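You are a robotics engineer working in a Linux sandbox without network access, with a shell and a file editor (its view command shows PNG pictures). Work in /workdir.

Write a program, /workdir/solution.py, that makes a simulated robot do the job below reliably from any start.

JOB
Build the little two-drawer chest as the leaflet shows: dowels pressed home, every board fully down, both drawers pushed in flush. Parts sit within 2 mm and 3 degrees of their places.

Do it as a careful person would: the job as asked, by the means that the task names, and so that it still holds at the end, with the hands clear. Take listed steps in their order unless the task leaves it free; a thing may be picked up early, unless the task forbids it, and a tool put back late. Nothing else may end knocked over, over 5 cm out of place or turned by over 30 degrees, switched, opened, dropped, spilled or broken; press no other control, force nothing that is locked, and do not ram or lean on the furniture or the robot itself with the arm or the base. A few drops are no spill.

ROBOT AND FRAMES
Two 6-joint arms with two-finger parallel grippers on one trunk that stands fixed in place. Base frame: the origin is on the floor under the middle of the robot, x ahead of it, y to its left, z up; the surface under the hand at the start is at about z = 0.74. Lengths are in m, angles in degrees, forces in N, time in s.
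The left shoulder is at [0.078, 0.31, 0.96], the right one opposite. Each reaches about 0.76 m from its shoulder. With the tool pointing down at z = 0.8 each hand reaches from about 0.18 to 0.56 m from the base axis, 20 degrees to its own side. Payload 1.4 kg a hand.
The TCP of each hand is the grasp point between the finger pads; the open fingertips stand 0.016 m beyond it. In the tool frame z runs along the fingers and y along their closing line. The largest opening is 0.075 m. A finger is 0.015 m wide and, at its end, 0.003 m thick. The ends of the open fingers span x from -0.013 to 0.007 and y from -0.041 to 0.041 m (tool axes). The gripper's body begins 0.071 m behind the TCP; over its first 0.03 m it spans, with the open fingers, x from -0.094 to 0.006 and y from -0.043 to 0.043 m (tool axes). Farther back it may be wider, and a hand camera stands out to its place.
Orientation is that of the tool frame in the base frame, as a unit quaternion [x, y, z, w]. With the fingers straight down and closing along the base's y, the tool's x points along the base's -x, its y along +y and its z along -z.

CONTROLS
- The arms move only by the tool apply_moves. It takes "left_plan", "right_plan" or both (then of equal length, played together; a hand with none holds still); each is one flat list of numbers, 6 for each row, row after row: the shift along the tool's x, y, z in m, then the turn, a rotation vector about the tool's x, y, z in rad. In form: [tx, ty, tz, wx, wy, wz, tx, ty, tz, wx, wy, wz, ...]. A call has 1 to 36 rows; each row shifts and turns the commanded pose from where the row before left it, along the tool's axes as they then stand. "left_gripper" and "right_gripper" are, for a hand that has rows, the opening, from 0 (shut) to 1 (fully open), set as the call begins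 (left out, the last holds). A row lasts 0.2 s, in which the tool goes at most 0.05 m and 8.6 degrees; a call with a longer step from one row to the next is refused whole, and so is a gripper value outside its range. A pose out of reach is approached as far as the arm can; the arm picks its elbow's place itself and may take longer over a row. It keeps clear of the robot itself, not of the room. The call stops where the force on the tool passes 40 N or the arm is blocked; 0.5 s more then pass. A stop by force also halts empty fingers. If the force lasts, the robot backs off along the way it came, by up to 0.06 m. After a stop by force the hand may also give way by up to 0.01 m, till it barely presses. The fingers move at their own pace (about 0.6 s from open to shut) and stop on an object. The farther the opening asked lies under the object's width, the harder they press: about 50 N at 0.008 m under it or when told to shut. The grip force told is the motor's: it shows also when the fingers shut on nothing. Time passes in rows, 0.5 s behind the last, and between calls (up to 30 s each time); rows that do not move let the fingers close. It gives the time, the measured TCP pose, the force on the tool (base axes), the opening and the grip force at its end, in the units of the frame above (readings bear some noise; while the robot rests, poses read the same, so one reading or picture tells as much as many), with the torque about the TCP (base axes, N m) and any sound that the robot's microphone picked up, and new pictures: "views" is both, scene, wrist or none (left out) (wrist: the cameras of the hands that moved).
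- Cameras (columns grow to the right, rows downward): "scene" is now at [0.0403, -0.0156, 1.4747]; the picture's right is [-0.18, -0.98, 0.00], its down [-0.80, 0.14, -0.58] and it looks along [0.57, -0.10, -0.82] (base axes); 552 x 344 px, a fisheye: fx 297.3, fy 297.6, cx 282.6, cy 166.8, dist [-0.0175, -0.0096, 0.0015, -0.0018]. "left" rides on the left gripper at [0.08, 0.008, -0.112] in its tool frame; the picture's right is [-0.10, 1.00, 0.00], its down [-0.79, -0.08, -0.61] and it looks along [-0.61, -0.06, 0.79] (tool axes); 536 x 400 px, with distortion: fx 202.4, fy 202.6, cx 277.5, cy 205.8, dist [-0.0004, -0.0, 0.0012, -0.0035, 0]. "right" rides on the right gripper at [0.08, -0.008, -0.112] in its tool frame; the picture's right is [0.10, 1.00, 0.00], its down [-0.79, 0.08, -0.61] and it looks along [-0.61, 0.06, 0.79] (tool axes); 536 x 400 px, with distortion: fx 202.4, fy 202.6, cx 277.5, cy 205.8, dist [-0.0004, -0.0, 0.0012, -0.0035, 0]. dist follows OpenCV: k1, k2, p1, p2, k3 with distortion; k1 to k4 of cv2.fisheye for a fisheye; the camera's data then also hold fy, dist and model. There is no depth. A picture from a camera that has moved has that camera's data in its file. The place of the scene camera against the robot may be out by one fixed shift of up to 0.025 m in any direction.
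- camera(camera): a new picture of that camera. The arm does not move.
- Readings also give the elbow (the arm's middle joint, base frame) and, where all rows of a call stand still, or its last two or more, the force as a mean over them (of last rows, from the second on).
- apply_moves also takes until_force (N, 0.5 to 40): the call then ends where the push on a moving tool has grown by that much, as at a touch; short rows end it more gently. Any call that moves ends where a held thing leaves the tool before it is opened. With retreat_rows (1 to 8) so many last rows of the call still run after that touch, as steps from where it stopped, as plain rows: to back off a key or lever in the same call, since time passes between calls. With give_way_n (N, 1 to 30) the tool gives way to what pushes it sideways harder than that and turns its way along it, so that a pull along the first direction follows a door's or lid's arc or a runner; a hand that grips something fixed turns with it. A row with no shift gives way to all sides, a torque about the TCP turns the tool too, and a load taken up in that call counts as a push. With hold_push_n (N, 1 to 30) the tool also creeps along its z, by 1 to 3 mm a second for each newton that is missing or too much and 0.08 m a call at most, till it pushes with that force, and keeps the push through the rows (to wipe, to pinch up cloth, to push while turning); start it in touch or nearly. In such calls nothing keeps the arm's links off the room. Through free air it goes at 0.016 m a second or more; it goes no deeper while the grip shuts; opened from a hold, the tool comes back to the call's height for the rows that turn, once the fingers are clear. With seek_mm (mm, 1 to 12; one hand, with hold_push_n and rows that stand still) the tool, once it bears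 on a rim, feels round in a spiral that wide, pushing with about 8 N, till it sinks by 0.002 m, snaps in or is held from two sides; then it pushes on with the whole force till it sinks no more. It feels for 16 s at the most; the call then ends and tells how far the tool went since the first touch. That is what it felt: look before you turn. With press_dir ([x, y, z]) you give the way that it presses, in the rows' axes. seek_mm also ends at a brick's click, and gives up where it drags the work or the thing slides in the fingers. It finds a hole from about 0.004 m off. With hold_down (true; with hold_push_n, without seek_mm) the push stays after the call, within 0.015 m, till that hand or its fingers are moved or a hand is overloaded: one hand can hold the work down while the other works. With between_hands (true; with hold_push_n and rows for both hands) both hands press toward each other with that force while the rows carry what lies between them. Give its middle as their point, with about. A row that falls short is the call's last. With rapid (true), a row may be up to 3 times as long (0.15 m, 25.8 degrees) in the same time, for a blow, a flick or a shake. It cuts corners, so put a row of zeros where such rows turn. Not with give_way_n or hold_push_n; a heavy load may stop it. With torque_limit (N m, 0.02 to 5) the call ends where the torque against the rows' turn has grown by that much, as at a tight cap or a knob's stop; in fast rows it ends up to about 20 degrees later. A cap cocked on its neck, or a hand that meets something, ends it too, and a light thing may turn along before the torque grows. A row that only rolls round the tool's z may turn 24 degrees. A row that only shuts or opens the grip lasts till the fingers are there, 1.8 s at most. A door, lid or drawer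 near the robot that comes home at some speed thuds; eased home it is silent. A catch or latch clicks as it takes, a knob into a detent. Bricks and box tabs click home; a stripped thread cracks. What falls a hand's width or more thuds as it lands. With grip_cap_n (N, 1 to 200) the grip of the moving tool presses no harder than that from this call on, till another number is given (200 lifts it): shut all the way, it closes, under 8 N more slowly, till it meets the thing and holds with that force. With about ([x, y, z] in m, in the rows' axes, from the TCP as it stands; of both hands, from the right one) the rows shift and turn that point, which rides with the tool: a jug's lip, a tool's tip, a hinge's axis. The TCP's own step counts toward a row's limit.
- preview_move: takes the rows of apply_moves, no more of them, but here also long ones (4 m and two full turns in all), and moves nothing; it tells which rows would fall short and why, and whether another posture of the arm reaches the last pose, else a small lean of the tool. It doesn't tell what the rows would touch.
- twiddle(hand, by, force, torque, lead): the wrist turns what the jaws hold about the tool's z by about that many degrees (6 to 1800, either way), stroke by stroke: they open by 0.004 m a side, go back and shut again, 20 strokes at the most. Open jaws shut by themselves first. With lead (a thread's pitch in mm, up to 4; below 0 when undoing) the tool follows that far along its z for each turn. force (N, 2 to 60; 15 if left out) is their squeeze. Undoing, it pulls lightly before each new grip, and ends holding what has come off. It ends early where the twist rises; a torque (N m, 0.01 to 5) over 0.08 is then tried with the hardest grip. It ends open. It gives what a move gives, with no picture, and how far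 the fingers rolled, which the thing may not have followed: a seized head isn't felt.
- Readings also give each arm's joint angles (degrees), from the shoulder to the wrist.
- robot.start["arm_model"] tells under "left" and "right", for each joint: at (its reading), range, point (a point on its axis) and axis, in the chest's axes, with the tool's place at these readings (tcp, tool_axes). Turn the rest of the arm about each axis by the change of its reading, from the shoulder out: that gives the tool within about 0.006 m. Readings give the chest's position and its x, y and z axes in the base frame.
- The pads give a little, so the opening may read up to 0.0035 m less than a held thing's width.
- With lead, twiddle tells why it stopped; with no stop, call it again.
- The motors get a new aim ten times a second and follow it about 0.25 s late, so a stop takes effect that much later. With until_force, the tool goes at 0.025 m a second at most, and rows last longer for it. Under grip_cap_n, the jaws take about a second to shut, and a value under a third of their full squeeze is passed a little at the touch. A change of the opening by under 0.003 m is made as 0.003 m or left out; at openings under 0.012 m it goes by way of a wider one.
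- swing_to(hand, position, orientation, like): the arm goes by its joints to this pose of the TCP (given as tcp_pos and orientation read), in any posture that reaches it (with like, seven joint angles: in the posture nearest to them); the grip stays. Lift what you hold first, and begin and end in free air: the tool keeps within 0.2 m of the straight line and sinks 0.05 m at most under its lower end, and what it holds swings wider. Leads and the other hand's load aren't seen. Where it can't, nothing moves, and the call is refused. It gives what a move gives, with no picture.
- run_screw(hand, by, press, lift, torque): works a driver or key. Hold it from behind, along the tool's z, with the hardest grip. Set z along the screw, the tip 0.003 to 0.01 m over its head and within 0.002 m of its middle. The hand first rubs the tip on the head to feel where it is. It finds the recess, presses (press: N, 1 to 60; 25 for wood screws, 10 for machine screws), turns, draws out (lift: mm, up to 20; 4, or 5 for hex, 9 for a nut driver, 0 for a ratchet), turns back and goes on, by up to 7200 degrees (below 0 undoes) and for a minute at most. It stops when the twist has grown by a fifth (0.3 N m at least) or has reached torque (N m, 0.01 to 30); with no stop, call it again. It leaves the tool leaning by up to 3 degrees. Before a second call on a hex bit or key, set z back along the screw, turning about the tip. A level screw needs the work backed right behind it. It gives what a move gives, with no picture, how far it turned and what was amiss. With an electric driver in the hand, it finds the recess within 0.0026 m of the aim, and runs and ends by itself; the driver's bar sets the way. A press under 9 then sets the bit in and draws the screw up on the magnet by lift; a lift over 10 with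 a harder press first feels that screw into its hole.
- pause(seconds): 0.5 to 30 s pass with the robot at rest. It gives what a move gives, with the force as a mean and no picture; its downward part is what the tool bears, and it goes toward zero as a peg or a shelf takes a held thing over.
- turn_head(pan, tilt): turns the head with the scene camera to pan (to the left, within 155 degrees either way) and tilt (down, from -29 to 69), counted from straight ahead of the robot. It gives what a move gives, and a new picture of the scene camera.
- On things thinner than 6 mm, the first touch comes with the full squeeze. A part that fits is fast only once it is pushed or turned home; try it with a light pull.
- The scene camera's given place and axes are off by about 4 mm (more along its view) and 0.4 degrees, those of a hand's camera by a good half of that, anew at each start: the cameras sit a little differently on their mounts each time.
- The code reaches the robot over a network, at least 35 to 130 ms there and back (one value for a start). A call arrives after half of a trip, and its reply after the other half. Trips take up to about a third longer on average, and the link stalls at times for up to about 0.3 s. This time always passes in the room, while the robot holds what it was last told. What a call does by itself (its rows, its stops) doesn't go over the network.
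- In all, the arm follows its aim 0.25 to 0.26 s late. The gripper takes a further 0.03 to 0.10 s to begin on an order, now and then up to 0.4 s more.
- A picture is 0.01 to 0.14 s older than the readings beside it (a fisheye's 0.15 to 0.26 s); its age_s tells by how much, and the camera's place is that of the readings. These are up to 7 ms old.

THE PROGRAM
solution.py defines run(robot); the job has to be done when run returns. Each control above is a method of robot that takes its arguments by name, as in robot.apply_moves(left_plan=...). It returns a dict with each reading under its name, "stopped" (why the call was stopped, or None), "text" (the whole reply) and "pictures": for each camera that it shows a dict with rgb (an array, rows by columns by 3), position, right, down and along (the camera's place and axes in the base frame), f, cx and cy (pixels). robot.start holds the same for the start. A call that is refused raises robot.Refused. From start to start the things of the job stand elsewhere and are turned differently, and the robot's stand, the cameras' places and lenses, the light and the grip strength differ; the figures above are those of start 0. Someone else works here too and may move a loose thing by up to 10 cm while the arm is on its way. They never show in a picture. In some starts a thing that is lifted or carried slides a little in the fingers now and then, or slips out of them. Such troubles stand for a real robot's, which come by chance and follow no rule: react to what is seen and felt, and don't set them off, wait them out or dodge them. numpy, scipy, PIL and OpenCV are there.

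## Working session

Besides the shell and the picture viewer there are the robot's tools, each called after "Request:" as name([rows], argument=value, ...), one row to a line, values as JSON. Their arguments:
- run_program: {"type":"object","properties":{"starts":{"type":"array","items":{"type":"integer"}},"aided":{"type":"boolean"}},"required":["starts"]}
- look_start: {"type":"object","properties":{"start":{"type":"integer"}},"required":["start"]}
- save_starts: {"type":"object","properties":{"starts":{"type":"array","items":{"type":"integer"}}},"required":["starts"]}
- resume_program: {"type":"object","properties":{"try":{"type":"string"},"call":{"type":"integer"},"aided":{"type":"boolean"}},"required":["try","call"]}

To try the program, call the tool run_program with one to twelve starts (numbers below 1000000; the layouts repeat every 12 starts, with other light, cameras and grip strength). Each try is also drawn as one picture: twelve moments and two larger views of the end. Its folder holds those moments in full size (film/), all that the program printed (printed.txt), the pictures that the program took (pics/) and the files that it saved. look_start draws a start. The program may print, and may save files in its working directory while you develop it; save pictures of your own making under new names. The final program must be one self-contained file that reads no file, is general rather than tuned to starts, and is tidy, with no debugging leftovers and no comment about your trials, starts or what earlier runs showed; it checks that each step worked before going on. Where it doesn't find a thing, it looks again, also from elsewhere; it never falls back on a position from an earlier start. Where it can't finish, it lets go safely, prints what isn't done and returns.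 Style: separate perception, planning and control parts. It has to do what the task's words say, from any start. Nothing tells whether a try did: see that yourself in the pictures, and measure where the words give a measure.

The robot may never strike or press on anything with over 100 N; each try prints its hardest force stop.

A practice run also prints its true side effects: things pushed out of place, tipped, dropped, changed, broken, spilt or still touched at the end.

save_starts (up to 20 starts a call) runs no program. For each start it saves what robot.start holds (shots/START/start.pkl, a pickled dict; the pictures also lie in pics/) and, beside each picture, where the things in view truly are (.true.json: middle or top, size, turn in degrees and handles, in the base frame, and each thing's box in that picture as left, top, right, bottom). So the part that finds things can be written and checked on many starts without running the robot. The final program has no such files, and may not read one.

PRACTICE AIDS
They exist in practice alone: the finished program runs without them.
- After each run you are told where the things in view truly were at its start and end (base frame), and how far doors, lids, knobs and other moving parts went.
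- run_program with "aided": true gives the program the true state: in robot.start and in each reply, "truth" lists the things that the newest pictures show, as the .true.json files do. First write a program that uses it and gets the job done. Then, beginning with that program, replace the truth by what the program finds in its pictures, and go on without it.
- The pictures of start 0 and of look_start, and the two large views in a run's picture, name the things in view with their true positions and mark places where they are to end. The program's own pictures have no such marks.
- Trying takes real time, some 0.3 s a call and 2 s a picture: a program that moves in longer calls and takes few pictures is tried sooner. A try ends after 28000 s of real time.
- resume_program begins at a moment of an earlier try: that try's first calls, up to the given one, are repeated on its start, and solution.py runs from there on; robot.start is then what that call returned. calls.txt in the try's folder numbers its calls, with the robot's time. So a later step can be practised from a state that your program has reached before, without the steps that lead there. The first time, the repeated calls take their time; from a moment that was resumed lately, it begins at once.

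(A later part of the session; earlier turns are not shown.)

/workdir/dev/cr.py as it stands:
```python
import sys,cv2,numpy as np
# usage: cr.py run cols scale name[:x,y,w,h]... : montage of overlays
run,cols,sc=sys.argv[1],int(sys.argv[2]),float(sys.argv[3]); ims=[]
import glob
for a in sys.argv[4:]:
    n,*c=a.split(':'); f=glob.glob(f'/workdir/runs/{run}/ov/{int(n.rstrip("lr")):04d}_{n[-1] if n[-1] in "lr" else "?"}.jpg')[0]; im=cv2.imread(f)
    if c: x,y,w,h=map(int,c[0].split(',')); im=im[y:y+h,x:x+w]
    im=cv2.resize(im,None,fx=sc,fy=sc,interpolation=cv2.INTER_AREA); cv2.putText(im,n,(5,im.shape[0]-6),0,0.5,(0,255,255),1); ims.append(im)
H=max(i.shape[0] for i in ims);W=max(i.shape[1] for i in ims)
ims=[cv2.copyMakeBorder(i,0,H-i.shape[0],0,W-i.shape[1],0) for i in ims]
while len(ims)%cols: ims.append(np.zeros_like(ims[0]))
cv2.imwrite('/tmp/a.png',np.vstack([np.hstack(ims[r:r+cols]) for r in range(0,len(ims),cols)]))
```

Request:
run_program(starts=[61,63,65,66,68,71], aided=true)

```text
start 61: the program ran to its end; ended at 531 s after 277 calls; force stops 0; side effects: dc dowel0 is still touched; picture: runs/025_start61/film.png
truly, at the start (base frame, m): chest plinth middle [0.585, 0.1, 0.757], turned -90.0 degrees; chest side middle [0.5, 0.379, 0.791], turned -90.0 degrees; chest partition middle [0.494, 0.285, 0.791], turned -90.0 degrees; chest side middle [0.5, 0.332, 0.791], turned -90.0 degrees; hardboard back middle [0.5, 0.422, 0.786], turned 0.0 degrees; chest top middle [0.4, 0.1, 0.794], turned -90.0 degrees; trinket drawer middle [0.415, -0.18, 0.785], turned -90.0 degrees; trinket drawer middle [0.56, -0.184, 0.785], turned 174.0 degrees; fluted dowel middle [0.445, -0.107, 0.753], turned 38.0 degrees; fluted dowel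 middle [0.377, -0.053, 0.753], turned 71.0 degrees; fluted dowel middle [0.698, 0.02, 0.744], turned 135.0 degrees; folded teal t-shirt middle [0.51, -0.433, 0.771], turned -89.0 degrees; folded teal t-shirt middle [0.518, -0.428, 0.75], turned -91.0 degrees; purple t-shirt middle [0.529, 0.607, 0.773], its own corners (two of the hem, then the upper outer ends) [[0.551, 0.551, 0.741], [0.504, 0.601, 0.741], [0.54, 0.713, 0.744], [0.565, 0.635, 0.741]], the middle of its top edge [0.559, 0.62, 0.802], 18% lying open
truly, at the end (base frame, m): chest plinth middle [0.508, 0.1, 0.757], turned -90.0 degrees; chest side middle [0.421, 0.378, 0.791], turned -90.0 degrees; chest top middle [0.323, 0.097, 0.794], turned -89.0 degrees; trinket drawer middle [0.341, -0.182, 0.785], turned -89.0 degrees; trinket drawer middle [0.486, -0.184, 0.785], turned 174.0 degrees; fluted dowel middle [0.422, -0.133, 0.916], turned -106.0 degrees; fluted dowel middle [0.302, -0.052, 0.753], turned 71.0 degrees; fluted dowel middle [0.698, 0.02, 0.744], turned 135.0 degrees; fluted dowel middle [0.311, -0.113, 0.753], turned -81.0 degrees; blue work board middle [0.423, 0.099, 0.757], turned -90.0 degrees; folded teal t-shirt middle [0.51, -0.433, 0.771], turned -89.0 degrees; folded teal t-shirt middle [0.518, -0.428, 0.75], turned -91.0 degrees
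draw_board_near 48 110; FAILED set_dowels ^^^^^^^^^^^^^^^^^^^^^^^^^^^
  File "solution.py", line 1545, in call
    raise Trouble(f'{name} was refused: {refusal}')
<run_path>.Trouble: swing_to was refused: it found no way there; nothing moved

calls 277 t 531.1 cpu 37

start 63: the program ran to its end; ended at 1472 s after 736 calls; force stops 0; side effects: dc top is still touched; picture: runs/025_start63/film.png
truly, at the start (base frame, m): chest plinth middle [0.6, 0.041, 0.757], turned -90.0 degrees; chest side middle [0.516, 0.32, 0.791], turned -90.0 degrees; chest partition middle [0.509, 0.226, 0.791], turned -90.0 degrees; chest side middle [0.516, 0.273, 0.791], turned -90.0 degrees; hardboard back middle [0.516, 0.363, 0.786], turned 0.0 degrees; chest top middle [0.415, 0.041, 0.794], turned -90.0 degrees; trinket drawer middle [0.447, -0.275, 0.785], turned -91.0 degrees; trinket drawer middle [0.601, -0.239, 0.785], turned -90.0 degrees; fluted dowel middle [0.508, -0.168, 0.753], turned -148.0 degrees; fluted dowel middle [0.691, -0.105, 0.753], turned 167.0 degrees; fluted dowel middle [0.457, -0.179, 0.753], turned -43.0 degrees; fluted dowel middle [0.396, -0.113, 0.753], turned 98.0 degrees; blue work board middle [0.515, 0.041, 0.757], turned -90.0 degrees
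truly, at the end (base frame, m): chest plinth middle [0.475, 0.042, 0.757], turned -89.0 degrees; chest side middle [0.474, 0.169, 0.808], turned -90.0 degrees; chest partition middle [0.469, 0.042, 0.808], turned -90.0 degrees; chest side middle [0.477, -0.087, 0.808], turned -89.0 degrees; chest top middle [0.476, 0.044, 0.872], turned -90.0 degrees; trinket drawer middle [0.327, -0.276, 0.785], turned -91.0 degrees; trinket drawer middle [0.481, -0.238, 0.785], turned -89.0 degrees; blue work board middle [0.39, 0.041, 0.757], turned -89.0 degrees; chest leaflet middle [0.84, 0.024, 0.873], turned -89.0 degrees
draw_board_near 51 115; set_dowels 473 963; stand_uprights 545 1100; fit_back 601 1201; FAILED put_top_on al, 0.0097)
    ~~~~~~~~~~^^^^^^^^^^^^^^^^^^^
  File "solution.py", line 2399, in mount
    raise Trouble(f'the {part.name} has not found its pegs')
<run_path>.Trouble: the top has not found its pegs

calls 736 t 1471.8 cpu 67

start 65: the program ran to its end; ended at 1862 s after 976 calls; force stops 0; side effects: none; picture: runs/025_start65/film.png
truly, at the start (base frame, m): chest plinth middle [0.597, 0.155, 0.757], turned -91.0 degrees; chest side middle [0.518, 0.436, 0.791], turned -91.0 degrees; chest partition middle [0.51, 0.342, 0.791], turned -91.0 degrees; chest side middle [0.517, 0.389, 0.791], turned -91.0 degrees; hardboard back middle [0.519, 0.479, 0.786], turned -1.0 degrees; chest top middle [0.412, 0.159, 0.794], turned -91.0 degrees; trinket drawer middle [0.421, -0.121, 0.785], turned -91.0 degrees; trinket drawer middle [0.613, -0.173, 0.785], turned -96.0 degrees; fluted dowel middle [0.408, -0.019, 0.767], turned -91.0 degrees; fluted dowel middle [0.487, -0.048, 0.753], turned 76.0 degrees; fluted dowel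 middle [0.585, -0.045, 0.753], turned 76.0 degrees; fluted dowel middle [0.497, 0.025, 0.753], turned 10.0 degrees; folded teal t-shirt middle [0.51, -0.383, 0.771], turned -89.0 degrees; blue work board middle [0.512, 0.157, 0.757], turned -91.0 degrees; folded teal t-shirt middle [0.518, -0.378, 0.75], turned -91.0 degrees
truly, at the end (base frame, m): chest plinth middle [0.484, 0.155, 0.757], turned -93.0 degrees; chest side middle [0.49, 0.283, 0.808], turned -93.0 degrees; chest partition middle [0.478, 0.155, 0.808], turned -92.0 degrees; chest side middle [0.478, 0.028, 0.808], turned -93.0 degrees; hardboard back middle [0.662, 0.194, 0.741], turned -97.0 degrees; chest top middle [0.3, 0.16, 0.794], turned -92.0 degrees; trinket drawer middle [0.273, -0.14, 0.785], turned -91.0 degrees; trinket drawer middle [0.501, -0.174, 0.785], turned -96.0 degrees; blue work board middle [0.4, 0.157, 0.757], turned -92.0 degrees; chest leaflet middle [0.838, 0.135, 0.873], turned -89.0 degrees; purple t-shirt middle [0.529, 0.657, 0.773], its own corners (two of the hem, then the upper outer ends) [[0.551, 0.601, 0.741], [0.504, 0.651, 0.741], [0.54, 0.763, 0.744], [0.565, 0.685, 0.741]], the middle of its top edge [0.559, 0.67, 0.802], 18% lying open
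draw_board_near 53 117; set_dowels 526 1067; stand_uprights 690 1374; FAILED fit_back ion.py", line 2684, in g
    r=f(self,*a,**k)
  File "solution.py", line 2422, in seat
    raise Trouble(f'the {part.name} does not go fully down')
<run_path>.Trouble: the back does not go fully down

calls 976 t 1862.0 cpu 83

start 66: the program ran to its end; ended at 2120 s after 932 calls; force stops 0; side effects: none; picture: runs/025_start66/film.png
truly, at the start (base frame, m): chest plinth middle [0.588, -0.048, 0.757], turned -92.0 degrees; chest side middle [0.512, 0.234, 0.791], turned -92.0 degrees; chest partition middle [0.503, 0.14, 0.791], turned -92.0 degrees; chest side middle [0.511, 0.187, 0.791], turned -92.0 degrees; hardboard back middle [0.514, 0.277, 0.786], turned -2.0 degrees; chest top middle [0.403, -0.041, 0.794], turned -92.0 degrees; trinket drawer middle [0.401, -0.334, 0.785], turned -156.0 degrees; trinket drawer middle [0.58, -0.327, 0.785], turned -92.0 degrees; fluted dowel middle [0.42, -0.194, 0.753], turned 112.0 degrees; fluted dowel middle [0.537, -0.196, 0.753], turned 50.0 degrees; blue work board middle [0.503, -0.045, 0.757], turned -92.0 degrees; folded teal t-shirt middle [0.51, -0.583, 0.771], turned -89.0 degrees; folded teal t-shirt middle [0.519, -0.578, 0.75], turned -91.0 degrees
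truly, at the end (base frame, m): chest plinth middle [0.465, -0.038, 0.757], turned -90.0 degrees; chest side middle [0.38, 0.234, 0.791], turned -91.0 degrees; chest partition middle [0.372, 0.14, 0.791], turned -91.0 degrees; chest side middle [0.379, 0.187, 0.791], turned -91.0 degrees; hardboard back middle [0.381, 0.277, 0.786], turned -1.0 degrees; chest top middle [0.278, -0.024, 0.794], turned -79.0 degrees; trinket drawer middle [0.28, -0.336, 0.785], turned -155.0 degrees; trinket drawer middle [0.454, -0.371, 0.785], turned -91.0 degrees; fluted dowel middle [0.409, -0.185, 0.764], turned 99.0 degrees; fluted dowel middle [0.394, -0.183, 0.753], turned 124.0 degrees; fluted dowel middle [0.41, -0.198, 0.753], turned 64.0 degrees; blue work board middle [0.376, -0.045, 0.757], turned -91.0 degrees; purple t-shirt middle [0.529, 0.458, 0.773], its own corners (two of the hem, then the upper outer ends) [[0.551, 0.401, 0.741], [0.504, 0.451, 0.741], [0.539, 0.563, 0.744], [0.565, 0.486, 0.741]], the middle of its top edge [0.559, 0.47, 0.802], 18% lying open; folded teal t-shirt middle [0.51, -0.583, 0.771], turned -89.0 degrees; chest leaflet middle [0.851, -0.092, 0.873], turned -96.0 degrees
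draw_board_near 77 162; FAILED set_dowels ))[0]
                ~~~~~~~~~~~~^^^^^^^^^^^^^^^^^^^^^^^^^^^^^^^^^^
  File "solution.py", line 1809, in look_at
    raise Trouble('no hand can look there')
<run_path>.Trouble: no hand can look there

calls 932 t 2119.5 cpu 163

start 68: the program ran to its end; ended at 1621 s after 816 calls; force stops 0; side effects: none; picture: runs/025_start68/film.png
truly, at the start (base frame, m): chest plinth middle [0.6, -0.011, 0.757], turned -91.0 degrees; chest side middle [0.521, 0.269, 0.791], turned -91.0 degrees; chest partition middle [0.512, 0.175, 0.791], turned -91.0 degrees; chest side middle [0.52, 0.222, 0.791], turned -91.0 degrees; hardboard back middle [0.521, 0.312, 0.786], turned -1.0 degrees; chest top middle [0.415, -0.008, 0.794], turned -91.0 degrees; trinket drawer middle [0.425, -0.288, 0.785], turned -91.0 degrees; trinket drawer middle [0.568, -0.29, 0.785], turned 178.0 degrees; fluted dowel middle [0.504, -0.115, 0.753], turned 95.0 degrees; fluted dowel middle [0.429, -0.216, 0.753], turned 95.0 degrees; folded teal t-shirt middle [0.51, -0.533, 0.771], turned -89.0 degrees; blue work board middle [0.515, -0.01, 0.757], turned -91.0 degrees; folded teal t-shirt middle [0.519, -0.528, 0.75], turned -91.0 degrees
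truly, at the end (base frame, m): chest plinth middle [0.495, -0.01, 0.757], turned -89.0 degrees; chest side middle [0.411, 0.269, 0.791], turned -90.0 degrees; chest partition middle [0.489, -0.009, 0.808], turned -89.0 degrees; chest side middle [0.499, -0.084, 0.773], turned 138.0 degrees; hardboard back middle [0.411, 0.312, 0.786], turned 0.0 degrees; chest top middle [0.309, -0.009, 0.794], turned -90.0 degrees; trinket drawer middle [0.297, -0.319, 0.785], turned -111.0 degrees; trinket drawer middle [0.465, -0.289, 0.785], turned 179.0 degrees; fluted dowel middle [0.528, -0.126, 0.773], turned 5.0 degrees; fluted dowel middle [0.457, -0.124, 0.773], turned -179.0 degrees; fluted dowel middle [0.451, 0.117, 0.77], turned -66.0 degrees; fluted dowel middle [0.523, 0.118, 0.77], turned 86.0 degrees; blue work board middle [0.409, -0.01, 0.757], turned -90.0 degrees; chest leaflet middle [0.848, -0.009, 0.873], turned -86.0 degrees; folded teal t-shirt middle [0.519, -0.528, 0.75], turned -91.0 degrees; folded teal t-shirt middle [0.51, -0.533, 0.771], turned -89.0 degrees
draw_board_near 47 114; set_dowels 510 1038; FAILED stand_uprights ", line 2684, in g
    r=f(self,*a,**k)
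  File "solution.py", line 2422, in seat
    raise Trouble(f'the {part.name} does not go fully down')
<run_path>.Trouble: the right side does not go fully down

calls 816 t 1620.6 cpu 81

start 71: the program ran to its end; ended at 655 s after 320 calls; force stops 3, the hardest at 44 N; side effects: none; picture: runs/025_start71/film.png
truly, at the start (base frame, m): chest plinth middle [0.635, -0.05, 0.757], turned -90.0 degrees; chest side middle [0.55, 0.229, 0.791], turned -90.0 degrees; chest partition middle [0.543, 0.135, 0.791], turned -90.0 degrees; chest side middle [0.55, 0.182, 0.791], turned -90.0 degrees; hardboard back middle [0.55, 0.272, 0.786], turned 0.0 degrees; chest top middle [0.45, -0.05, 0.794], turned -90.0 degrees; trinket drawer middle [0.424, -0.352, 0.785], turned -138.0 degrees; trinket drawer middle [0.642, -0.362, 0.785], turned -101.0 degrees; fluted dowel middle [0.552, -0.256, 0.753], turned 55.0 degrees; fluted dowel middle [0.703, -0.229, 0.753], turned -54.0 degrees; fluted dowel middle [0.45, -0.205, 0.753], turned 82.0 degrees; fluted dowel middle [0.743, -0.127, 0.744], turned 2.0 degrees; fluted dowel middle [0.556, -0.204, 0.753], turned 70.0 degrees; blue work board middle [0.55, -0.05, 0.757], turned -90.0 degrees; purple t-shirt middle [0.579, 0.457, 0.773], its own corners (two of the hem, then the upper outer ends) [[0.601, 0.401, 0.741], [0.554, 0.451, 0.741], [0.59, 0.563, 0.744], [0.615, 0.485, 0.741]], the middle of its top edge [0.609, 0.47, 0.802], 18% lying open; folded teal t-shirt middle [0.56, -0.583, 0.771], turned -89.0 degrees
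truly, at the end (base frame, m): chest plinth middle [0.516, -0.043, 0.757], turned -91.0 degrees; chest partition middle [0.424, 0.136, 0.791], turned -90.0 degrees; hardboard back middle [0.431, 0.273, 0.786], turned 0.0 degrees; chest top middle [0.312, -0.056, 0.794], turned -65.0 degrees; trinket drawer middle [0.305, -0.299, 0.791], turned 2.0 degrees; trinket drawer middle [0.574, -0.379, 0.785], turned -144.0 degrees; fluted dowel middle [0.427, -0.256, 0.753], turned 73.0 degrees; fluted dowel middle [0.472, -0.17, 0.77], turned 167.0 degrees; fluted dowel middle [0.548, 0.084, 0.77], turned 59.0 degrees; fluted dowel middle [0.743, -0.127, 0.744], turned 2.0 degrees; fluted dowel middle [0.435, -0.203, 0.753], turned 73.0 degrees; blue work board middle [0.429, -0.049, 0.757], turned -90.0 degrees; chest leaflet middle [0.897, -0.03, 0.873], turned -93.0 degrees; folded teal t-shirt middle [0.568, -0.578, 0.75], turned -91.0 degrees; folded teal t-shirt middle [0.56, -0.583, 0.771], turned -89.0 degrees
draw_board_near 49 113; FAILED set_dowels ^^^^^^^^^^^^^^^^^^^^^^^^^^^
  File "solution.py", line 1545, in call
    raise Trouble(f'{name} was refused: {refusal}')
<run_path>.Trouble: swing_to was refused: it found no way there; nothing moved

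calls 320 t 655.2 cpu 55
```

```bash
cd /workdir; cat > dev/lg.sh <<'EOF'
#!/bin/bash
# usage: lg.sh RUN from to [regex] [width]
awk -v a=$2 -v b=$3 '{n=substr($1,2)+0} /^\[/ && n>=a && n<=b' /workdir/runs/$1/log.txt | grep -E "${4:-.}" | sed 's/np.float64//g;s/ unseen \[\]//;s/, /,/g;s/\.0\([],]\)/\1/g' | cut -c1-${5:-190}
EOF
chmod +x dev/lg.sh; dev/lg.sh 025_start63 473 660 '==|press|hover|!|TROUBLE|shove|glide|fingers|held'
```

```text
[473 963s] == take partition ([0.2,185.2,0.1],[0.3,-0.4,-0.1]) ([-8,184,42],(0.0),0) left -0.2 [-9.3,0,70.7] [ 0.21  0.   -0.98]
[480 973s] fingers l 0.0 14.4 tip [-6.8,185.2,54.5]
[482 976s] look l [(352,381)] ('held',(41,40),[5,0.2,70.7],[-0.21,0,-0.98])
[484 980s] look l [(272,286)] ('held',(41,39),[4.8,0.1,70.9],[-0.21,0,-0.98])
[489 986s] look l [(276,286)] ('held',(41,39),[4.8,0,70.9],[-0.21,0,-0.98])
[489 986s] hover partition ([84.7,-0.7,38.9],[-0.2,-0.1,0]) ([78,-1,82],(0.0),0)
[490 1005s]   ! {'the left tool went since the first touch': [0,0.0023,-0.0007]}
[490 1005s] press l (25,) False [-0.16  0.75  7.82] [78.2,2.8,67.4] [([87.5,1.1,13.1],[-2.1,-2.6,0.3])]
[493 1007s] fingers l 26.4 26.4 tip [78.6,1.2,69.4]
[495 1010s] == seat partition ([85.2,-0.1,16.5],[0.3,-0.1,0.1]) ([79,0,59],(0.0),0)
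[495 1010s] == take right side ([-0,231.8,-0.2],[-0.1,-0.1,-0.1]) ([-1,232,42],(0.0),0) left -1.4 [-15.4,0,67.9] [ 0.59  0.   -0.81]
[502 1020s] fingers l 0.0 14.4 tip [-6.6,232.8,54.5]
[504 1022s] look l [(247,282)] ('held',(41,34),[27.4,-0,64.1],[-0.6,0,-0.8])
[506 1028s] look l [(182,229)] ('held',(38,34),[27,-1,64.7],[-0.59,0.02,-0.8])
[508 1031s] look l [(178,223)] ('held',(39,32),[26.9,-0.9,64.7],[-0.59,0.02,-0.8])
[510 1033s] look l [(179,230)] ('held',(39,34),[26.9,-0.9,64.7],[-0.59,0.02,-0.8])
[510 1033s] hover right side ([85.2,-126.8,37.3],[0,0.1,0.1]) ([85,-126,80],(0.0),1)
[511 1052s]   ! {'the left tool went since the first touch': [0.0004,0.0008,-0.001]}
[511 1052s] press l (25,) False [-1.49  0.41  8.33] [77.8,-127,67.8] [([90.4,-127.7,13.6],[-1.1,-5.6,1.2])]
[514 1054s] fingers l 26.4 26.4 tip [79.1,-126.8,70.1]
[516 1057s] == seat right side ([84.5,-127.7,16.6],[-0,0.6,0.6]) ([86,-127,59],(1.0),0)
[516 1057s] == take left side ([0.5,279,0.1],[-0.2,-0.3,-0.1]) ([-2,279,42],(0.0),0) left -0.2 [-9.3,0,70.7] [ 0.21  0.   -0.98]
[523 1068s] fingers l 0.0 14.4 tip [-7.3,279.4,54]
[525 1071s] look l [(197,234)] ('held',(41,35),[4.1,0.8,71],[-0.21,-0.01,-0.98])
[527 1074s] look l [(195,223)] ('held',(38,35),[3.9,0.5,70.9],[-0.21,-0,-0.98])
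[532 1080s] look l [(205,226)] ('held',(39,35),[3.9,0.3,70.8],[-0.21,-0,-0.98])
[536 1085s] look l [(207,229)] ('held',(39,36),[3.9,0.3,70.8],[-0.21,0,-0.98])
[539 1089s] look l [(200,217)] ('held',(39,36),[3.9,0.3,70.8],[-0.21,0,-0.98])
[539 1089s] hover left side ([84.3,127.4,37.6],[0.2,0.3,0.1]) ([84,128,80],(0.0),1)
[540 1095s]   ! {'stopped': 'stopped in row 8 (left hand): it sank and bears again,or is held from two sides; the commanded pose is now the measured one','the left tool went since the first 
[540 1095s] press l (25,) False [-1.8   0.28 12.26] [78.8,128.7,68.2] [([88.7,129.5,14.2],[0.6,-2.5,0.2])]
[543 1098s] fingers l 26.4 26.4 tip [79,128.1,69.6]
[545 1100s] == seat left side ([84.8,127.5,17.6],[0.2,-0,-0.4]) ([85,128,59],(0.0),0)
[551 1111s] fingers l 0.0 28.4 tip [-40.4,185.7,8.8]
[562 1130s] fingers r 0.0 29.8 tip [-66,-178.3,3.4]
[570 1145s] fingers l 39.0 39.4 tip [-40.8,184.8,7.8]
[571 1146s] fingers r 41.0 40.8 tip [-64.4,-177.2,5.4]
[575 1153s] == slid [388,39.1] [385.3,40.3] ([390,40.5,749],[0,0,1])
[575 1153s] == take back ([0.9,323,-1.1],[-0.1,0.1,-0]) ([2.6,322.5,37],(90.0),0) left -1.9 [-33.9,0,68.3] [ 0.56  0.   -0.83]
[582 1163s] fingers l 0.0 2.0 tip [-25,322.7,52.7]
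[584 1165s] look l [(130,151)] ('held',(33,28),[8.8,0.1,74.6],[-0.56,-0,-0.83])
[586 1171s] look l [(163,183)] ('held',(32,29),[8.4,-0.4,74.5],[-0.56,0,-0.83])
[588 1174s] look l [(166,188)] ('held',(32,29),[8.4,-0.4,74.4],[-0.56,0,-0.83])
[588 1174s] hover back ([145.9,0.7,97.6],[0.2,0,-89.8]) ([147,0.9,136],(0.0),0)
[589 1176s] glide back ([145.8,-1,90.2],[-0.4,-0.6,-90.3]) [ 5.2 -1.   7. ]
[590 1181s] shove [-18,0,0] [([140.2,-3.1,90.1],[0.9,-3.3,-90.8])]
[592 1185s] glide back ([141.2,-0.8,79.1],[-0,-0.3,-90.2]) [-6.   2.  -1.4]
[593 1187s] glide back ([141.3,-0.7,62.3],[-0.4,0.4,-89.9]) [-1.4  0.6  1.5]
[594 1189s] glide back ([142.1,-0,39.9],[-0.1,0.1,-89.8]) [ 1.8 -1.   0.9]
[595 1191s] glide back ([142.2,0,21],[-0.1,-0.1,-89.8]) [-0.8 -0.4  0.2]
[596 1196s] press l (8,) False [-1.42  1.31  8.09] [142.1,26.5,67.6] [([141.9,0.7,14.5],[-0.2,0,-89.8])]
[599 1199s] fingers l 14.0 14.0 tip [142.5,26,69.3]
[601 1201s] == seat back ([142.2,-0,17.2],[0.2,-0.1,-90]) ([142,0,54],(0.0),0)
[601 1201s] == take top ([-99.8,-0.1,24.7],[-0.2,-0.3,-0.2]) ([-101,2.2,45],(-1.0),0) left -1.4 [61.5,9.4,32.9] [ 0.   -0.59 -0.81]
[609 1216s] fingers l 0.0 11.8 tip [-38.5,-1,44.6]
[611 1219s] look l [(153,177)] ('held',(39,39),[12,-61.7,32.6],[-0.59,0.01,-0.81])
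[613 1223s] look l [(62,62)] ('held',(35,35),[11.9,-61.8,32.8],[-0.59,0,-0.81])
[618 1229s] look l [(49,56)] ('held',(34,33),[11.8,-61.9,32.8],[-0.59,0,-0.81])
[623 1235s] look l [(63,68)] ('held',(35,34),[12,-62,32.6],[-0.59,0.01,-0.81])
[626 1238s] look l [(63,68)] ('held',(34,33),[11.9,-62,32.7],[-0.59,0.01,-0.81])
[626 1238s] hover top ([84.7,0.8,105.4],[0.1,-0,0.1]) ([86,2,122],(0.0),0)
[627 1255s]   ! {'the left tool went since the first touch': [-0.002,0.0048,0.0018]}
[627 1255s] press l (25,) False [1.74 0.42 5.1 ] [143.6,4,124.8] [([82.5,1.4,101.8],[-2.4,-2,1.2])]
[630 1259s] TROUBLE the top has not found its pegs
[630 1259s] == recover
[634 1264s] fingers r 50.8 50.8 tip [-105.8,-564.5,210.2]
[637 1268s] look l [(52,53)] ('held',(32,31),[11.7,-62,32.6],[-0.58,0.01,-0.81])
[642 1274s] look l [(59,63)] ('held',(32,31),[11.4,-62,32.3],[-0.58,0.01,-0.81])
[642 1274s] hover top ([85.7,-0.6,105.3],[-0.3,-0.3,-0.2]) ([88,0.9,122],(-1.0),0)
[643 1283s]   ! {'stopped': 'stopped in row 8 (left hand): it sank and bears again,or is held from two sides; the commanded pose is now the measured one','the left tool went since the first 
[643 1283s] press l (25,) False [0.92 0.71 6.13] [144.6,-3.2,118.2] [([82.8,-4.9,97.6],[-1.8,-0.1,0.3])]
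[646 1286s] TROUBLE the top has not found its pegs
[646 1286s] == recover
[650 1291s] fingers r 60.8 60.8 tip [-100.6,-565.4,246.3]
[653 1295s] look l [(54,57)] ('held',(32,31),[11.1,-62,32.9],[-0.58,0.01,-0.81])
[658 1302s] look l [(60,65)] ('held',(32,30),[11,-61.9,32.4],[-0.58,0.01,-0.81])
[660 1304s] look l [(59,65)] ('held',(32,30),[11.2,-61.9,32.4],[-0.58,0.01,-0.81])
[660 1304s] hover top ([85.5,0.1,106],[-0.1,-0.2,-0.1]) ([88,1.9,122],(0.0),0)
```

View /workdir/runs/025_start63/film.png

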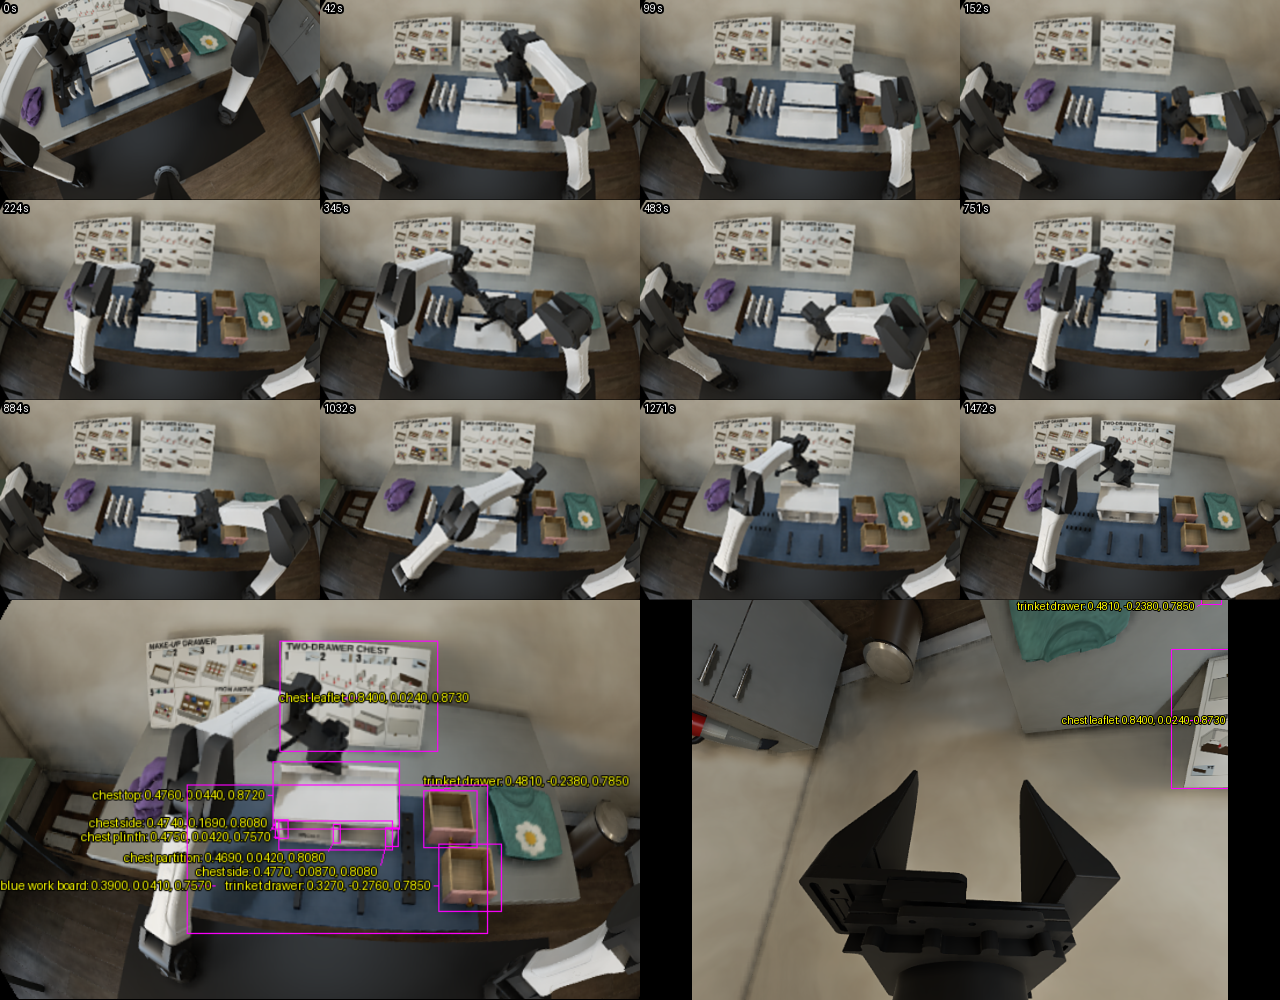

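```bash
cd /workdir; dev/lg.sh 025_start63 660 760 'press|hover|!' 260 | sed "s/.stopped.: .stopped in row 8 (left hand): //;s/; the commanded pose is now the measured one//;s/the left tool went since the first touch//"; echo; dev/lg.sh 025_start65 526 860 '==|press|hover|!|TROUBLE|shove|glide' 230| sed "s/.stopped.: .stopped in row 8 (left hand): //;s/; the commanded pose is now the measured one//;s/the left tool went since the first touch//" | head -70
```

```text
[660 1304s] hover top ([85.5,0.1,106],[-0.1,-0.2,-0.1]) ([88,1.9,122],(0.0),0)
[661 1321s]   ! {'': [-0.0034,0.0058,-0.0013]}
[661 1321s] press l (25,) False [0.19 0.58 6.04] [143,6.8,121.3] [([81,2.8,102.1],[-1.2,1.1,2.5])]
[676 1340s] hover top ([85.8,-0.1,105.3],[-0.1,-0.2,0.5]) ([88,1.9,122],(0.0),0)
[677 1357s]   ! {'': [-0.0037,0.0001,-0.0015]}
[677 1357s] press l (25,) False [0.61 0.2  5.39] [144.7,3.5,119.9] [([82.4,-2.1,102],[-3.9,1.8,3.2])]
[690 1374s] hover top ([84.8,0.2,105.3],[-0.2,0.1,0.3]) ([87,2,122],(0.0),0)
[691 1386s]   ! {it sank and bears again,or is held from two sides','': [0.0016,0.0004,-0.0058],'stopped in row 8 (left hand)': 'it sa
[691 1386s] press l (25,) False [0.9  0.3  6.59] [146.8,-0.2,118.7] [([83.8,-3.4,101.3],[-5.8,3.5,0.9])]
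[706 1405s] hover top ([86,0.2,106.7],[-0.4,-0.2,-0.1]) ([88,1.9,122],(0.0),0)
[707 1422s]   ! {'': [-0.0003,0.0062,-0.0014]}
[707 1422s] press l (25,) False [0.86 0.26 5.47] [147.5,6.5,122.3] [([85.1,3.1,103.2],[-5.2,1.3,2.2])]
[732 1452s] hover top ([85.5,-0.2,107],[-0.3,-0.1,-0]) ([88,0.9,122],(0.0),0)
[733 1468s]   ! {'': [-0.0011,-0.0015,-0.0048]}
[733 1468s] press l (25,) False [-0.33  1.26  6.87] [145.8,-5.2,121.9] [([83.6,-3.8,103],[-2.6,1.1,-0.7])]

[526 1067s] == take partition ([0.5,185.5,-0.6],[0.2,-0.5,-0.2]) ([-6.3,185.4,42],(0.0),0) left -0.2 [-9.3,0,70.7] [ 0.21  0.   -0.98]
[542 1091s] hover partition ([84.8,-0.4,39],[0,0,0.2]) ([78,-1.1,81],(0.0),0)
[543 1107s]   ! {it sank and bears again,or is held from two sides','': [0.0042,0.0001,-0.0192],'stopped
[543 1107s] press l (25,) False [-0.88  0.06  7.77] [79.1,0.6,69.8] [([85.6,1.1,14.8],[0.2,0.6,0.4])]
[548 1113s] == seat partition ([84.8,0.4,17.7],[0.2,0.2,0.2]) ([79,-0.1,59],(0.0),0)
[548 1113s] == push_down [29,-0.1,92.9] 28
[552 1124s] press l (28,) False [-1.53 -2.36 24.66] [26,3.1,87] []
[556 1129s] == take right side ([-0.4,232.5,-0.2],[-0,-0.1,0]) ([0.9,232.6,42],(0.0),0) left -0.2 [-9.3,0,70.7] [ 0.21  0.   -0.98]
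[577 1161s] hover right side ([84.7,-126.9,38.2],[0.1,-0.1,0.2]) ([84.2,-127,80],(0.0),0)
[578 1180s]   ! {'': [0.0009,-0.002,-0.0004]}
[578 1180s] press l (25,) False [-0.56  0.23  8.27] [79.6,-128.2,69.8] [([85.6,-126.3,14.9],[1.7,-0.1,0.4])]
[583 1186s] == seat right side ([85,-127.3,17.3],[0.1,-0.2,0.3]) ([84.2,-127,59],(0.0),0)
[583 1186s] == take left side ([-0.3,279.4,-0.3],[-0,-0.2,0]) ([1.1,279.6,42],(0.0),0) left -0.2 [-9.3,0,70.7] [ 0.21  0.   -0.98]
[607 1219s] hover left side ([84.8,128.2,39.7],[-0.1,0.1,0.2]) ([85.8,128,82],(0.0),0)
[608 1238s]   ! {'': [-0.0005,-0.0005,-0.0008]}
[608 1238s] press l (25,) False [-1.05 -0.15  7.55] [78.9,129.5,68.4] [([88.8,130.3,14.8],[0.5,-3.9,0.5])]
[613 1243s] == seat left side ([85.5,127.7,18.6],[0,-0.7,0]) ([86.8,128.1,59],(0.0),0)
[613 1243s] == push_down [128.6,127.7,94.1] 28
[619 1257s] press l (28,) False [-3.67  3.65 22.5 ] [124.2,124.6,85.1] []
[623 1262s] == push_down [129.7,127.6,93.1] 28
[627 1270s] press l (28,) False [-3.72  3.76 24.23] [126.4,124,84.9] []
[631 1275s] == push_down [129.8,127.2,93] 28
[635 1284s] press l (28,) False [-3.78  3.77 23.84] [127.9,123.6,85.1] []
[639 1288s] == push_down [129.9,126.9,93.3] 28
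[643 1297s] press l (28,) False [-3.36  3.98 24.01] [127.7,124.1,85.5] []
[647 1302s] TROUBLE the left side does not go fully down
[647 1302s] == recover
[652 1307s] == seat left side ([86.6,127.1,18.2],[-0.2,-0.5,-1]) ([84.6,127.1,59],(0.0),0)
[652 1307s] == push_down [129.9,126.5,93.6] 28
[657 1317s] press l (28,) False [-3.31  3.79 22.81] [127.1,119.4,86] []
[661 1322s] == push_down [130,126.2,93.4] 28
[665 1335s] press l (28,) False [-3.79 -3.64 22.33] [128.2,132,86.4] []
[669 1340s] == push_down [31.4,128.6,94.1] 28
[673 1349s] press l (28,) False [-2.37 -2.73 24.11] [25.6,131.8,84.4] []
[677 1354s] == push_down [131.4,126.1,93.2] 28
[681 1363s] press l (28,) False [-3.78 -0.7  24.27] [128.1,132.7,85.7] []
[685 1368s] TROUBLE the left side does not go fully down
[685 1368s] == recover
[690 1374s] == seat left side ([88.3,128.1,17.5],[0.5,-0.2,-1.5]) ([84.3,128.1,59],(0.0),0)
[714 1419s] == slid [394,151] [398.2,151.6] ([400.1,159.4,749],[0,0,-3])
[714 1419s] == take back ([-1.1,323.6,-1.1],[1.1,-0.2,0.1]) ([-6.8,318.6,37],(91.0),0) left -3.2 [39.7,0,67.3] [ 0.64  0.   -0.77]
[741 1462s] hover back ([149.9,-0.4,96.3],[0.5,-0.2,-90]) ([150,2.4,132],(2.0),0)
[742 1464s] glide back ([147.4,-0.5,91.1],[0.5,-0.7,-90.1]) [5.5 0.1 7. ]
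[743 1469s] shove [-18,0,0] [([141,-3.8,90.6],[1.4,-3.5,-90.7])]
[745 1473s] glide back ([140.9,-7.7,84.8],[-1.6,-2,-90.6]) [-5.3  1.8  5.2]
[747 1476s] TROUBLE the back has not found its grooves
[747 1476s] == recover
[763 1495s] hover back ([144.6,0.2,96.5],[-0.3,0.3,-89.9]) ([143.9,3.1,132],(2.0),1)
[764 1497s] glide back ([145.2,0.3,91.2],[-0.3,0.2,-89.7]) [ 6.  -1.7  2.8]
[765 1502s] shove [-18,0,0] [([138.8,0.1,91.1],[1.2,-2.3,-89.7])]
[767 1505s] glide back ([140.8,-0,81.3],[0.3,0,-89.8]) [-4.9  0.5  0.7]
[768 1508s] glide back ([144.4,2.7,63.5],[1.1,0.4,-90]) [-0.6 -0.9  5.4]
[769 1510s] glide back ([145,0,38.9],[0.8,-0.7,-90.6]) [ 3.  -1.8  4.2]
[770 1512s] glide back ([144.4,-5.7,33.9],[-0.9,-1.9,-90.5]) [-4.4  1.8 14.4]
[771 1516s] press l (8,) False [-3.96  1.25  8.88] [144.1,-54.5,87.5] [([145,-6.5,35],[-1,-2,-90.4])]
[776 1522s] == seat back ([142,0,37.5],[0,0,-90]) ([143.8,6.1,92],(4.0),19)
[776 1522s] == push_down [142,70,111] 28
[780 1532s]   ! {'stopped': 'stopped in row 6 (left hand): the arm was blocked','stopped in row 6 (left hand)': 'the arm was blocked; the commanded pose is now the measured one'}
[780 1532s] TROUBLE stopped in row 6 (left hand): the arm was blocked
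[780 1532s] == recover
[786 1538s] == seat back ([142,0,37.5],[0,0,-90]) ([168.3,15.4,77],(4.0),38)
[786 1538s] == push_down [142,70,111] 28
[790 1547s] press l (28,) False [-0.52 -0.23  1.16] [143.5,69.9,36.7] []
[794 1552s] == push_down [142,70,111] 28
[799 1563s] press l (28,) False [-1.06  0.05  1.07] [142.1,71.9,38.4] []
[803 1567s] == push_down [142,70,111] 28
[809 1580s] press l (28,) False [ 0.32 -0.07  1.17] [141.1,72.3,41.6] []
[813 1584s] == push_down [142,70,111] 28
[817 1594s] press l (28,) False [ 0.09 -0.1   1.26] [146.5,69.6,43.5] []
[821 1599s] TROUBLE the back does not go fully down
```

```bash
cd /workdir; python3 dev/cr.py 025_start63 2 0.62 611l 626l 642l 690l
```

```text
(no output)
```

View /tmp/a.png

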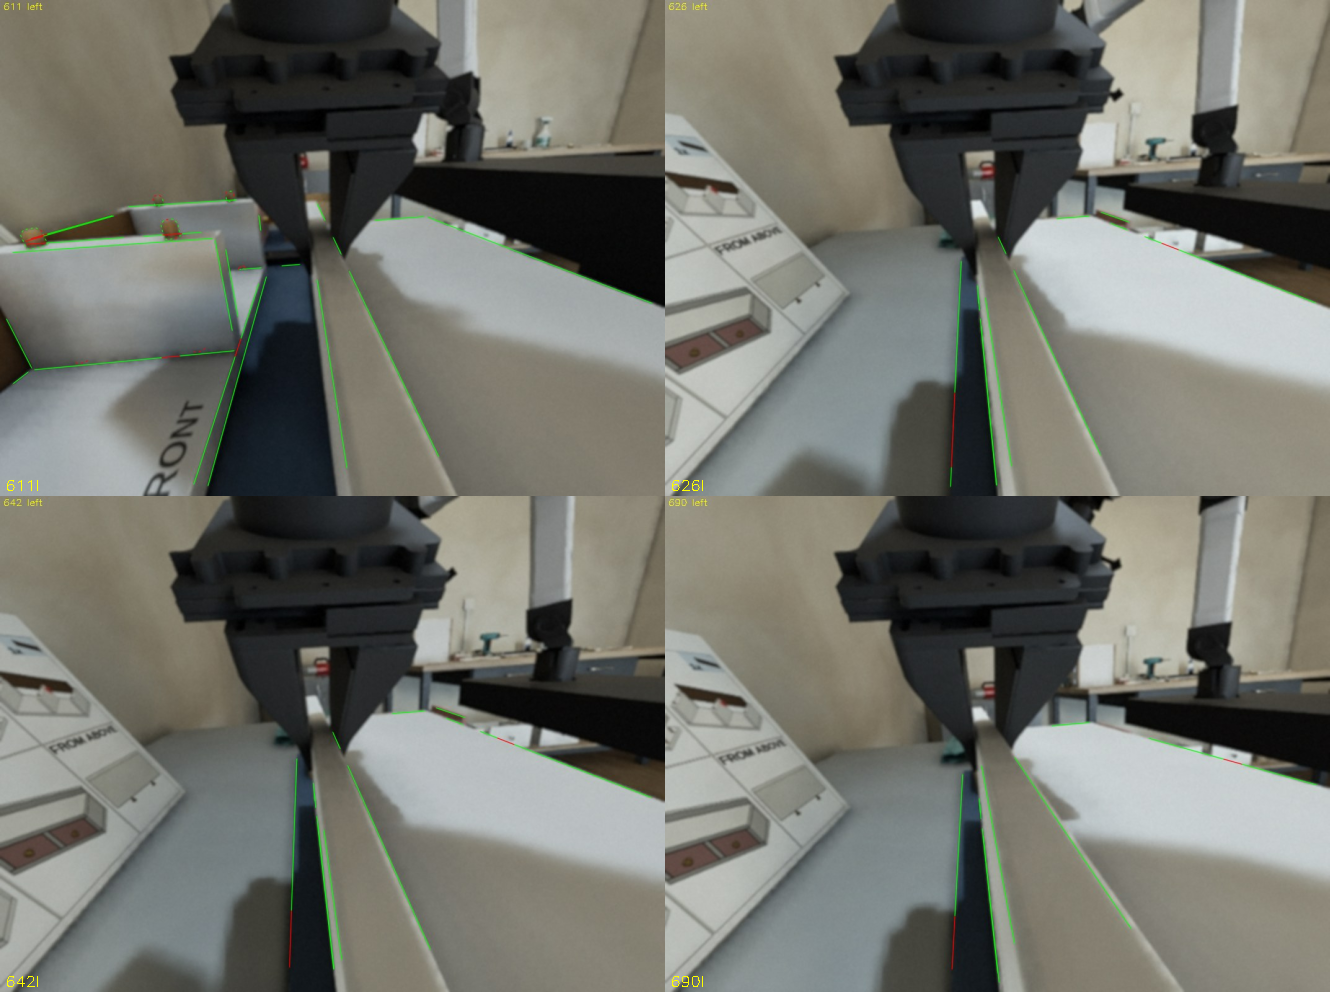

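```bash
cd /workdir; sed -n '/^class Outline/,$p' src/d_vision.py
```

```text
class Outline:
    """The pieces of outline that a picture should show, and the edges found near each."""

    def __init__(self, picture, parts, solids, reach):
        pieces, owner, colour = [np.zeros((0, 2, 3))], [], []
        for index, part in enumerate(parts):
            if part.edges:
                groups = [(round_pieces(picture, apply(part.pose, points)), c) for points, c in part.rounds]
                for found, c in groups + [(box_pieces(picture, part), -1)]:
                    pieces.append(found)
                    owner += [index] * len(found)
                    colour += [c] * len(found)
        pieces, owner, colour = np.concatenate(pieces), np.array(owner, int), np.array(colour, int)
        pixels, depth = picture.project(pieces)
        along = unit(pixels[:, 1] - pixels[:, 0] + 1e-9)
        normal = np.c_[-along[:, 1], along[:, 0]]
        across = pixels[:, :, None] + np.array([-2.6, -0.8, 0.8, 2.6])[:, None] * normal[:, None, None]
        hit, box, face = solids.cast(picture.pose[:3, 3], picture.rays(across))
        label, seen = box * 3 + face, solids.colour[box]
        is_round = colour >= 0
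        hidden = hit < (depth * 0.96 - 0.002)[:, :, None]
        grazing = picture.focal[0] * 0.06
        near = np.abs(hit - depth[:, :, None]) < depth[:, :, None] / grazing
        index_of = {id(part): index for index, part in enumerate(parts)}
        own = np.array([index_of.get(id(part), -1) for part in solids.parts] + [-1])[box] == owner[:, None, None]
        step = (label[:, :, 1] != label[:, :, 2]) & np.any((own & near)[:, :, 1:3], axis=2)
        flush = (face[:, :, 1] == face[:, :, 2]) & (seen[:, :, 1] == seen[:, :, 2]) & np.all(near[:, :, 1:3], axis=2)
        step &= ~(flush & np.all(own[:, :, 1:3], axis=2))
        contrast = seen[:, :, 1] != seen[:, :, 2]
        alone = (label[:, :, 0] == label[:, :, 1]) & (label[:, :, 2] == label[:, :, 3])
        plain = (seen[:, :, 0] == seen[:, :, 1]) & (seen[:, :, 2] == seen[:, :, 3])
        good_box = np.all(step & (alone | (contrast & plain)), axis=1) & np.all(seen[:, 0] == seen[:, 1], axis=1)
        covered = hit < (depth - 0.0006 - depth / picture.focal[0])[:, :, None]
        sunk = np.any(covered[:, :, 1], axis=1) & (colour != BLACK)
        good_round = ~sunk & ~np.any(hidden[:, :, :2] | (hidden & ~own)[:, :, 2:], axis=(1, 2))
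        keep = np.where(is_round, good_round, good_box) & np.all(picture.inside(pixels, 4), axis=1)
        sides = np.c_[np.where(is_round, colour, seen[:, 0, 1]), seen[:, 0, 2]]

        self.picture, self.owner, self.sides = picture, owner[keep], sides[keep]
        self.pixels, self.normal, self.points = pixels[keep], normal[keep], pieces[keep].mean(axis=1)
        self.noise = np.where(is_round, 0.5, np.where(np.all(alone & contrast, axis=1), 0.3, 0.55))[keep]
        moved = picture.project(self.points[:, None] + np.vstack([np.zeros(3), 1e-4 * np.eye(3)]))[0]
        self.slope = np.einsum('nij,nj->ni', moved[:, 1:] - moved[:, :1], self.normal) / 1e-4
        self.offsets, self.weights = self.search(reach) if keep.any() else (np.zeros((0, 3)), np.zeros((0, 3)))

    def search(self, reach):
        """The three likeliest edges across each piece: their offsets in pixels and their weights."""
        steps = np.arange(-reach - 2, reach + 2.1, 0.5)
        share = np.linspace(0, 1, 7)[:, None]
        line = self.pixels[:, :1] + share * (self.pixels[:, 1:] - self.pixels[:, :1])
        profile = self.picture.sample(line[:, :, None] + steps[:, None] * self.normal[:, None, None]).mean(axis=1)
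        change = profile[:, 3:] + profile[:, 2:-1] - profile[:, 1:-2] - profile[:, :-3]
        strength = np.sqrt(np.square(change).mean(axis=2)) / 2
        before, middle, after = strength[:, :-2], strength[:, 1:-1], strength[:, 2:]
        fine = 0.25 * (after - before) / np.maximum(2 * middle - before - after, 1e-3)
        offsets = (steps[2:-3] + 0.25) + np.clip(fine, -0.25, 0.25)
        logs = np.log(profile + 12)
        jump = logs[:, :-5] - logs[:, 5:]
        light, tint = jump.mean(axis=2), jump[..., 0] - jump[..., 2]
        expected = TINT[self.sides[:, 0]] - TINT[self.sides[:, 1]]
        misfit = np.square((light - expected[:, :1]) / 0.6) + np.square((tint - 0.8 * expected[:, 1:]) / 0.28)
        match = np.where(np.isnan(misfit), 0.4, 0.04 + np.exp(-0.5 * np.nan_to_num(misfit)))
        weights = np.where((middle >= before) & (middle > after), match * middle ** 2 / (middle ** 2 + 36), 0)
        best = np.argsort(-weights * (1 - 0.3 * np.abs(offsets) / reach), axis=1)[:, :4]
        return np.take_along_axis(offsets, best, 1), np.take_along_axis(weights, best, 1)

    def jacobian(self, T):
        """Pixels that each piece moves for a step of a frame T that carries it."""
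        return np.c_[self.slope @ T[:3, :3], np.cross(self.points - T[:3, 3], self.slope) @ T[:3, :3]]


def agreement(offsets, weights, moved, width):
    """Weight of each found edge when the pieces have moved so far."""
    return weights * np.exp(-0.5 * np.square((offsets - moved[..., None]) / width))


def solve_offsets(J, offsets, weights, noise, mean, cov, widths, starts):
    """The robust step that lays the pieces on their edges, and its information matrix."""
    prior = np.linalg.inv(cov)
    trials = [np.zeros(len(mean))]
    if starts:
        draws = np.random.default_rng(0).standard_normal((starts, len(mean))) @ np.linalg.cholesky(cov).T + mean
        scores = agreement(offsets, weights, draws @ J.T, widths[0]).max(axis=2).sum(axis=1)
        trials += list(draws[np.argsort(-scores)[:5]])
    best = None
    rows = np.arange(len(J))
    for step in trials:
        for width in widths:
            for _ in range(2):
                support = agreement(offsets, weights, J @ step, width)
                choice = support.argmax(axis=1)
                trust = support[rows, choice] / (support.sum(axis=1) + 0.12)
                scale = trust / (noise ** 2 + max(width - 0.7, 0) ** 2)
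                information = J.T @ (J * scale[:, None])
                step = np.linalg.solve(information + prior, J.T @ (scale * offsets[rows, choice]) + prior @ mean)
        score = 3 * trust.sum() - 0.5 * (step - mean) @ prior @ (step - mean)
        if best is None or score > best[0]:
            best = score, step, information, trust
    return best[1:]


def fit(pictures, parts, free=(), blockers=()):
    """Adjusts the pictures' cameras and the free parts to the edges; all need a covariance.

    A held part rides on the camera of its hand.  Returns for each part the number of pieces
    of outline that were looked for and the number found.
    """
    blocks = list(pictures) + list(free)
    cameras = {picture.hand: picture for picture in pictures}
    carrier = {id(part): cameras.get(part.hand) if part.hand else None for part in list(parts) + list(blockers)}
    size = 6 * len(blocks)
    cov = np.zeros((size, size))
    for i, block in enumerate(blocks):
        cov[6 * i:6 * i + 6, 6 * i:6 * i + 6] = block.cov
    total = np.zeros(size)
    reach = None
    for round_number in range(4):
        solids = Solids(list(parts) + list(blockers), bulk=False)
        outlines = [Outline(picture, parts, solids, reach or 4) for picture in pictures]
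        J = np.zeros((sum(len(o.owner) for o in outlines), size))
        first = 0
        for outline in outlines:
            rows = slice(first, first + len(outline.owner))
            first = rows.stop
            for i, block in enumerate(blocks):
                rides = np.array([part is block or carrier[id(part)] is block for part in parts], float)
                sign = rides[outline.owner] - (block is outline.picture)
                J[rows, 6 * i:6 * i + 6] = sign[:, None] * outline.jacobian(block.pose)
        owner = np.concatenate([o.owner for o in outlines])
        if len(J) == 0:
            trust, information = np.zeros(0), 0
            break
        if reach is None:
            doubts = np.sqrt(np.sum(J @ cov * J, axis=1))
            doubt = max(np.percentile(doubts[owner == i], 80) for i in np.unique(owner))
            reach = int(np.clip(2.5 * doubt + 2, 4, 36))
            for outline in outlines:
                if reach > 4 and len(outline.owner):
                    outline.offsets, outline.weights = outline.search(reach)
        offsets, weights, noise = (np.concatenate([getattr(o, key) for o in outlines])
                                   for key in ('offsets', 'weights', 'noise'))
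        widths = np.geomspace(np.clip(reach / 4, 1.2, 4), 0.7, 3 if reach <= 4 else 5)
        starts = 0 if reach <= 5 else min(25 * reach, 600)
        step, information, trust = solve_offsets(J, offsets, weights, noise, -total, cov, widths, starts)
        total += step
        for i, block in enumerate(blocks):
            before, block.pose = block.pose, block.pose @ step_pose(step[6 * i:6 * i + 6])
            for part in list(parts) + list(blockers):
                if carrier[id(part)] is block:
                    part.pose = block.pose @ inverse(before) @ part.pose
        moved = np.abs(J @ step).max()
        if moved < 0.7 and reach <= 6:
            break
        reach = 4 if moved < 8 else 6
    after = np.linalg.inv(information + np.linalg.inv(cov))
    for i, block in enumerate(blocks):
        block.cov = after[6 * i:6 * i + 6, 6 * i:6 * i + 6]
    first = 0
    for outline in outlines:
        outline.trust = trust[first:first + len(outline.owner)]
        outline.picture.outline = outline
        first += len(outline.owner)
    return {part: (int(np.sum(owner == i)), int(np.sum(trust[owner == i] > 0.4))) for i, part in enumerate(parts)}


def refine(pictures, parts, free, blockers):
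    """Fits, but keeps only what the edges bear out.  Returns the parts that were found."""
    before = {part: (part.pose, part.cov) for part in free}
    for part in free:
        part.cov = part.cov + spread(0.1, 0.1, 0.1, 0.05, 0.05, 0.05)
    counts = fit(pictures, parts, free, blockers)
    seen = [part for part, (looked, found) in counts.items() if found >= max(6, 0.5 * looked)]
    for picture in pictures:
        picture.sound = np.sum(picture.outline.trust > 0.4) >= max(6, 0.5 * len(picture.outline.trust))
        picture.counts = counts
    for part in free:
        if part not in seen:
            part.pose, part.cov = before[part]
    return seen
```

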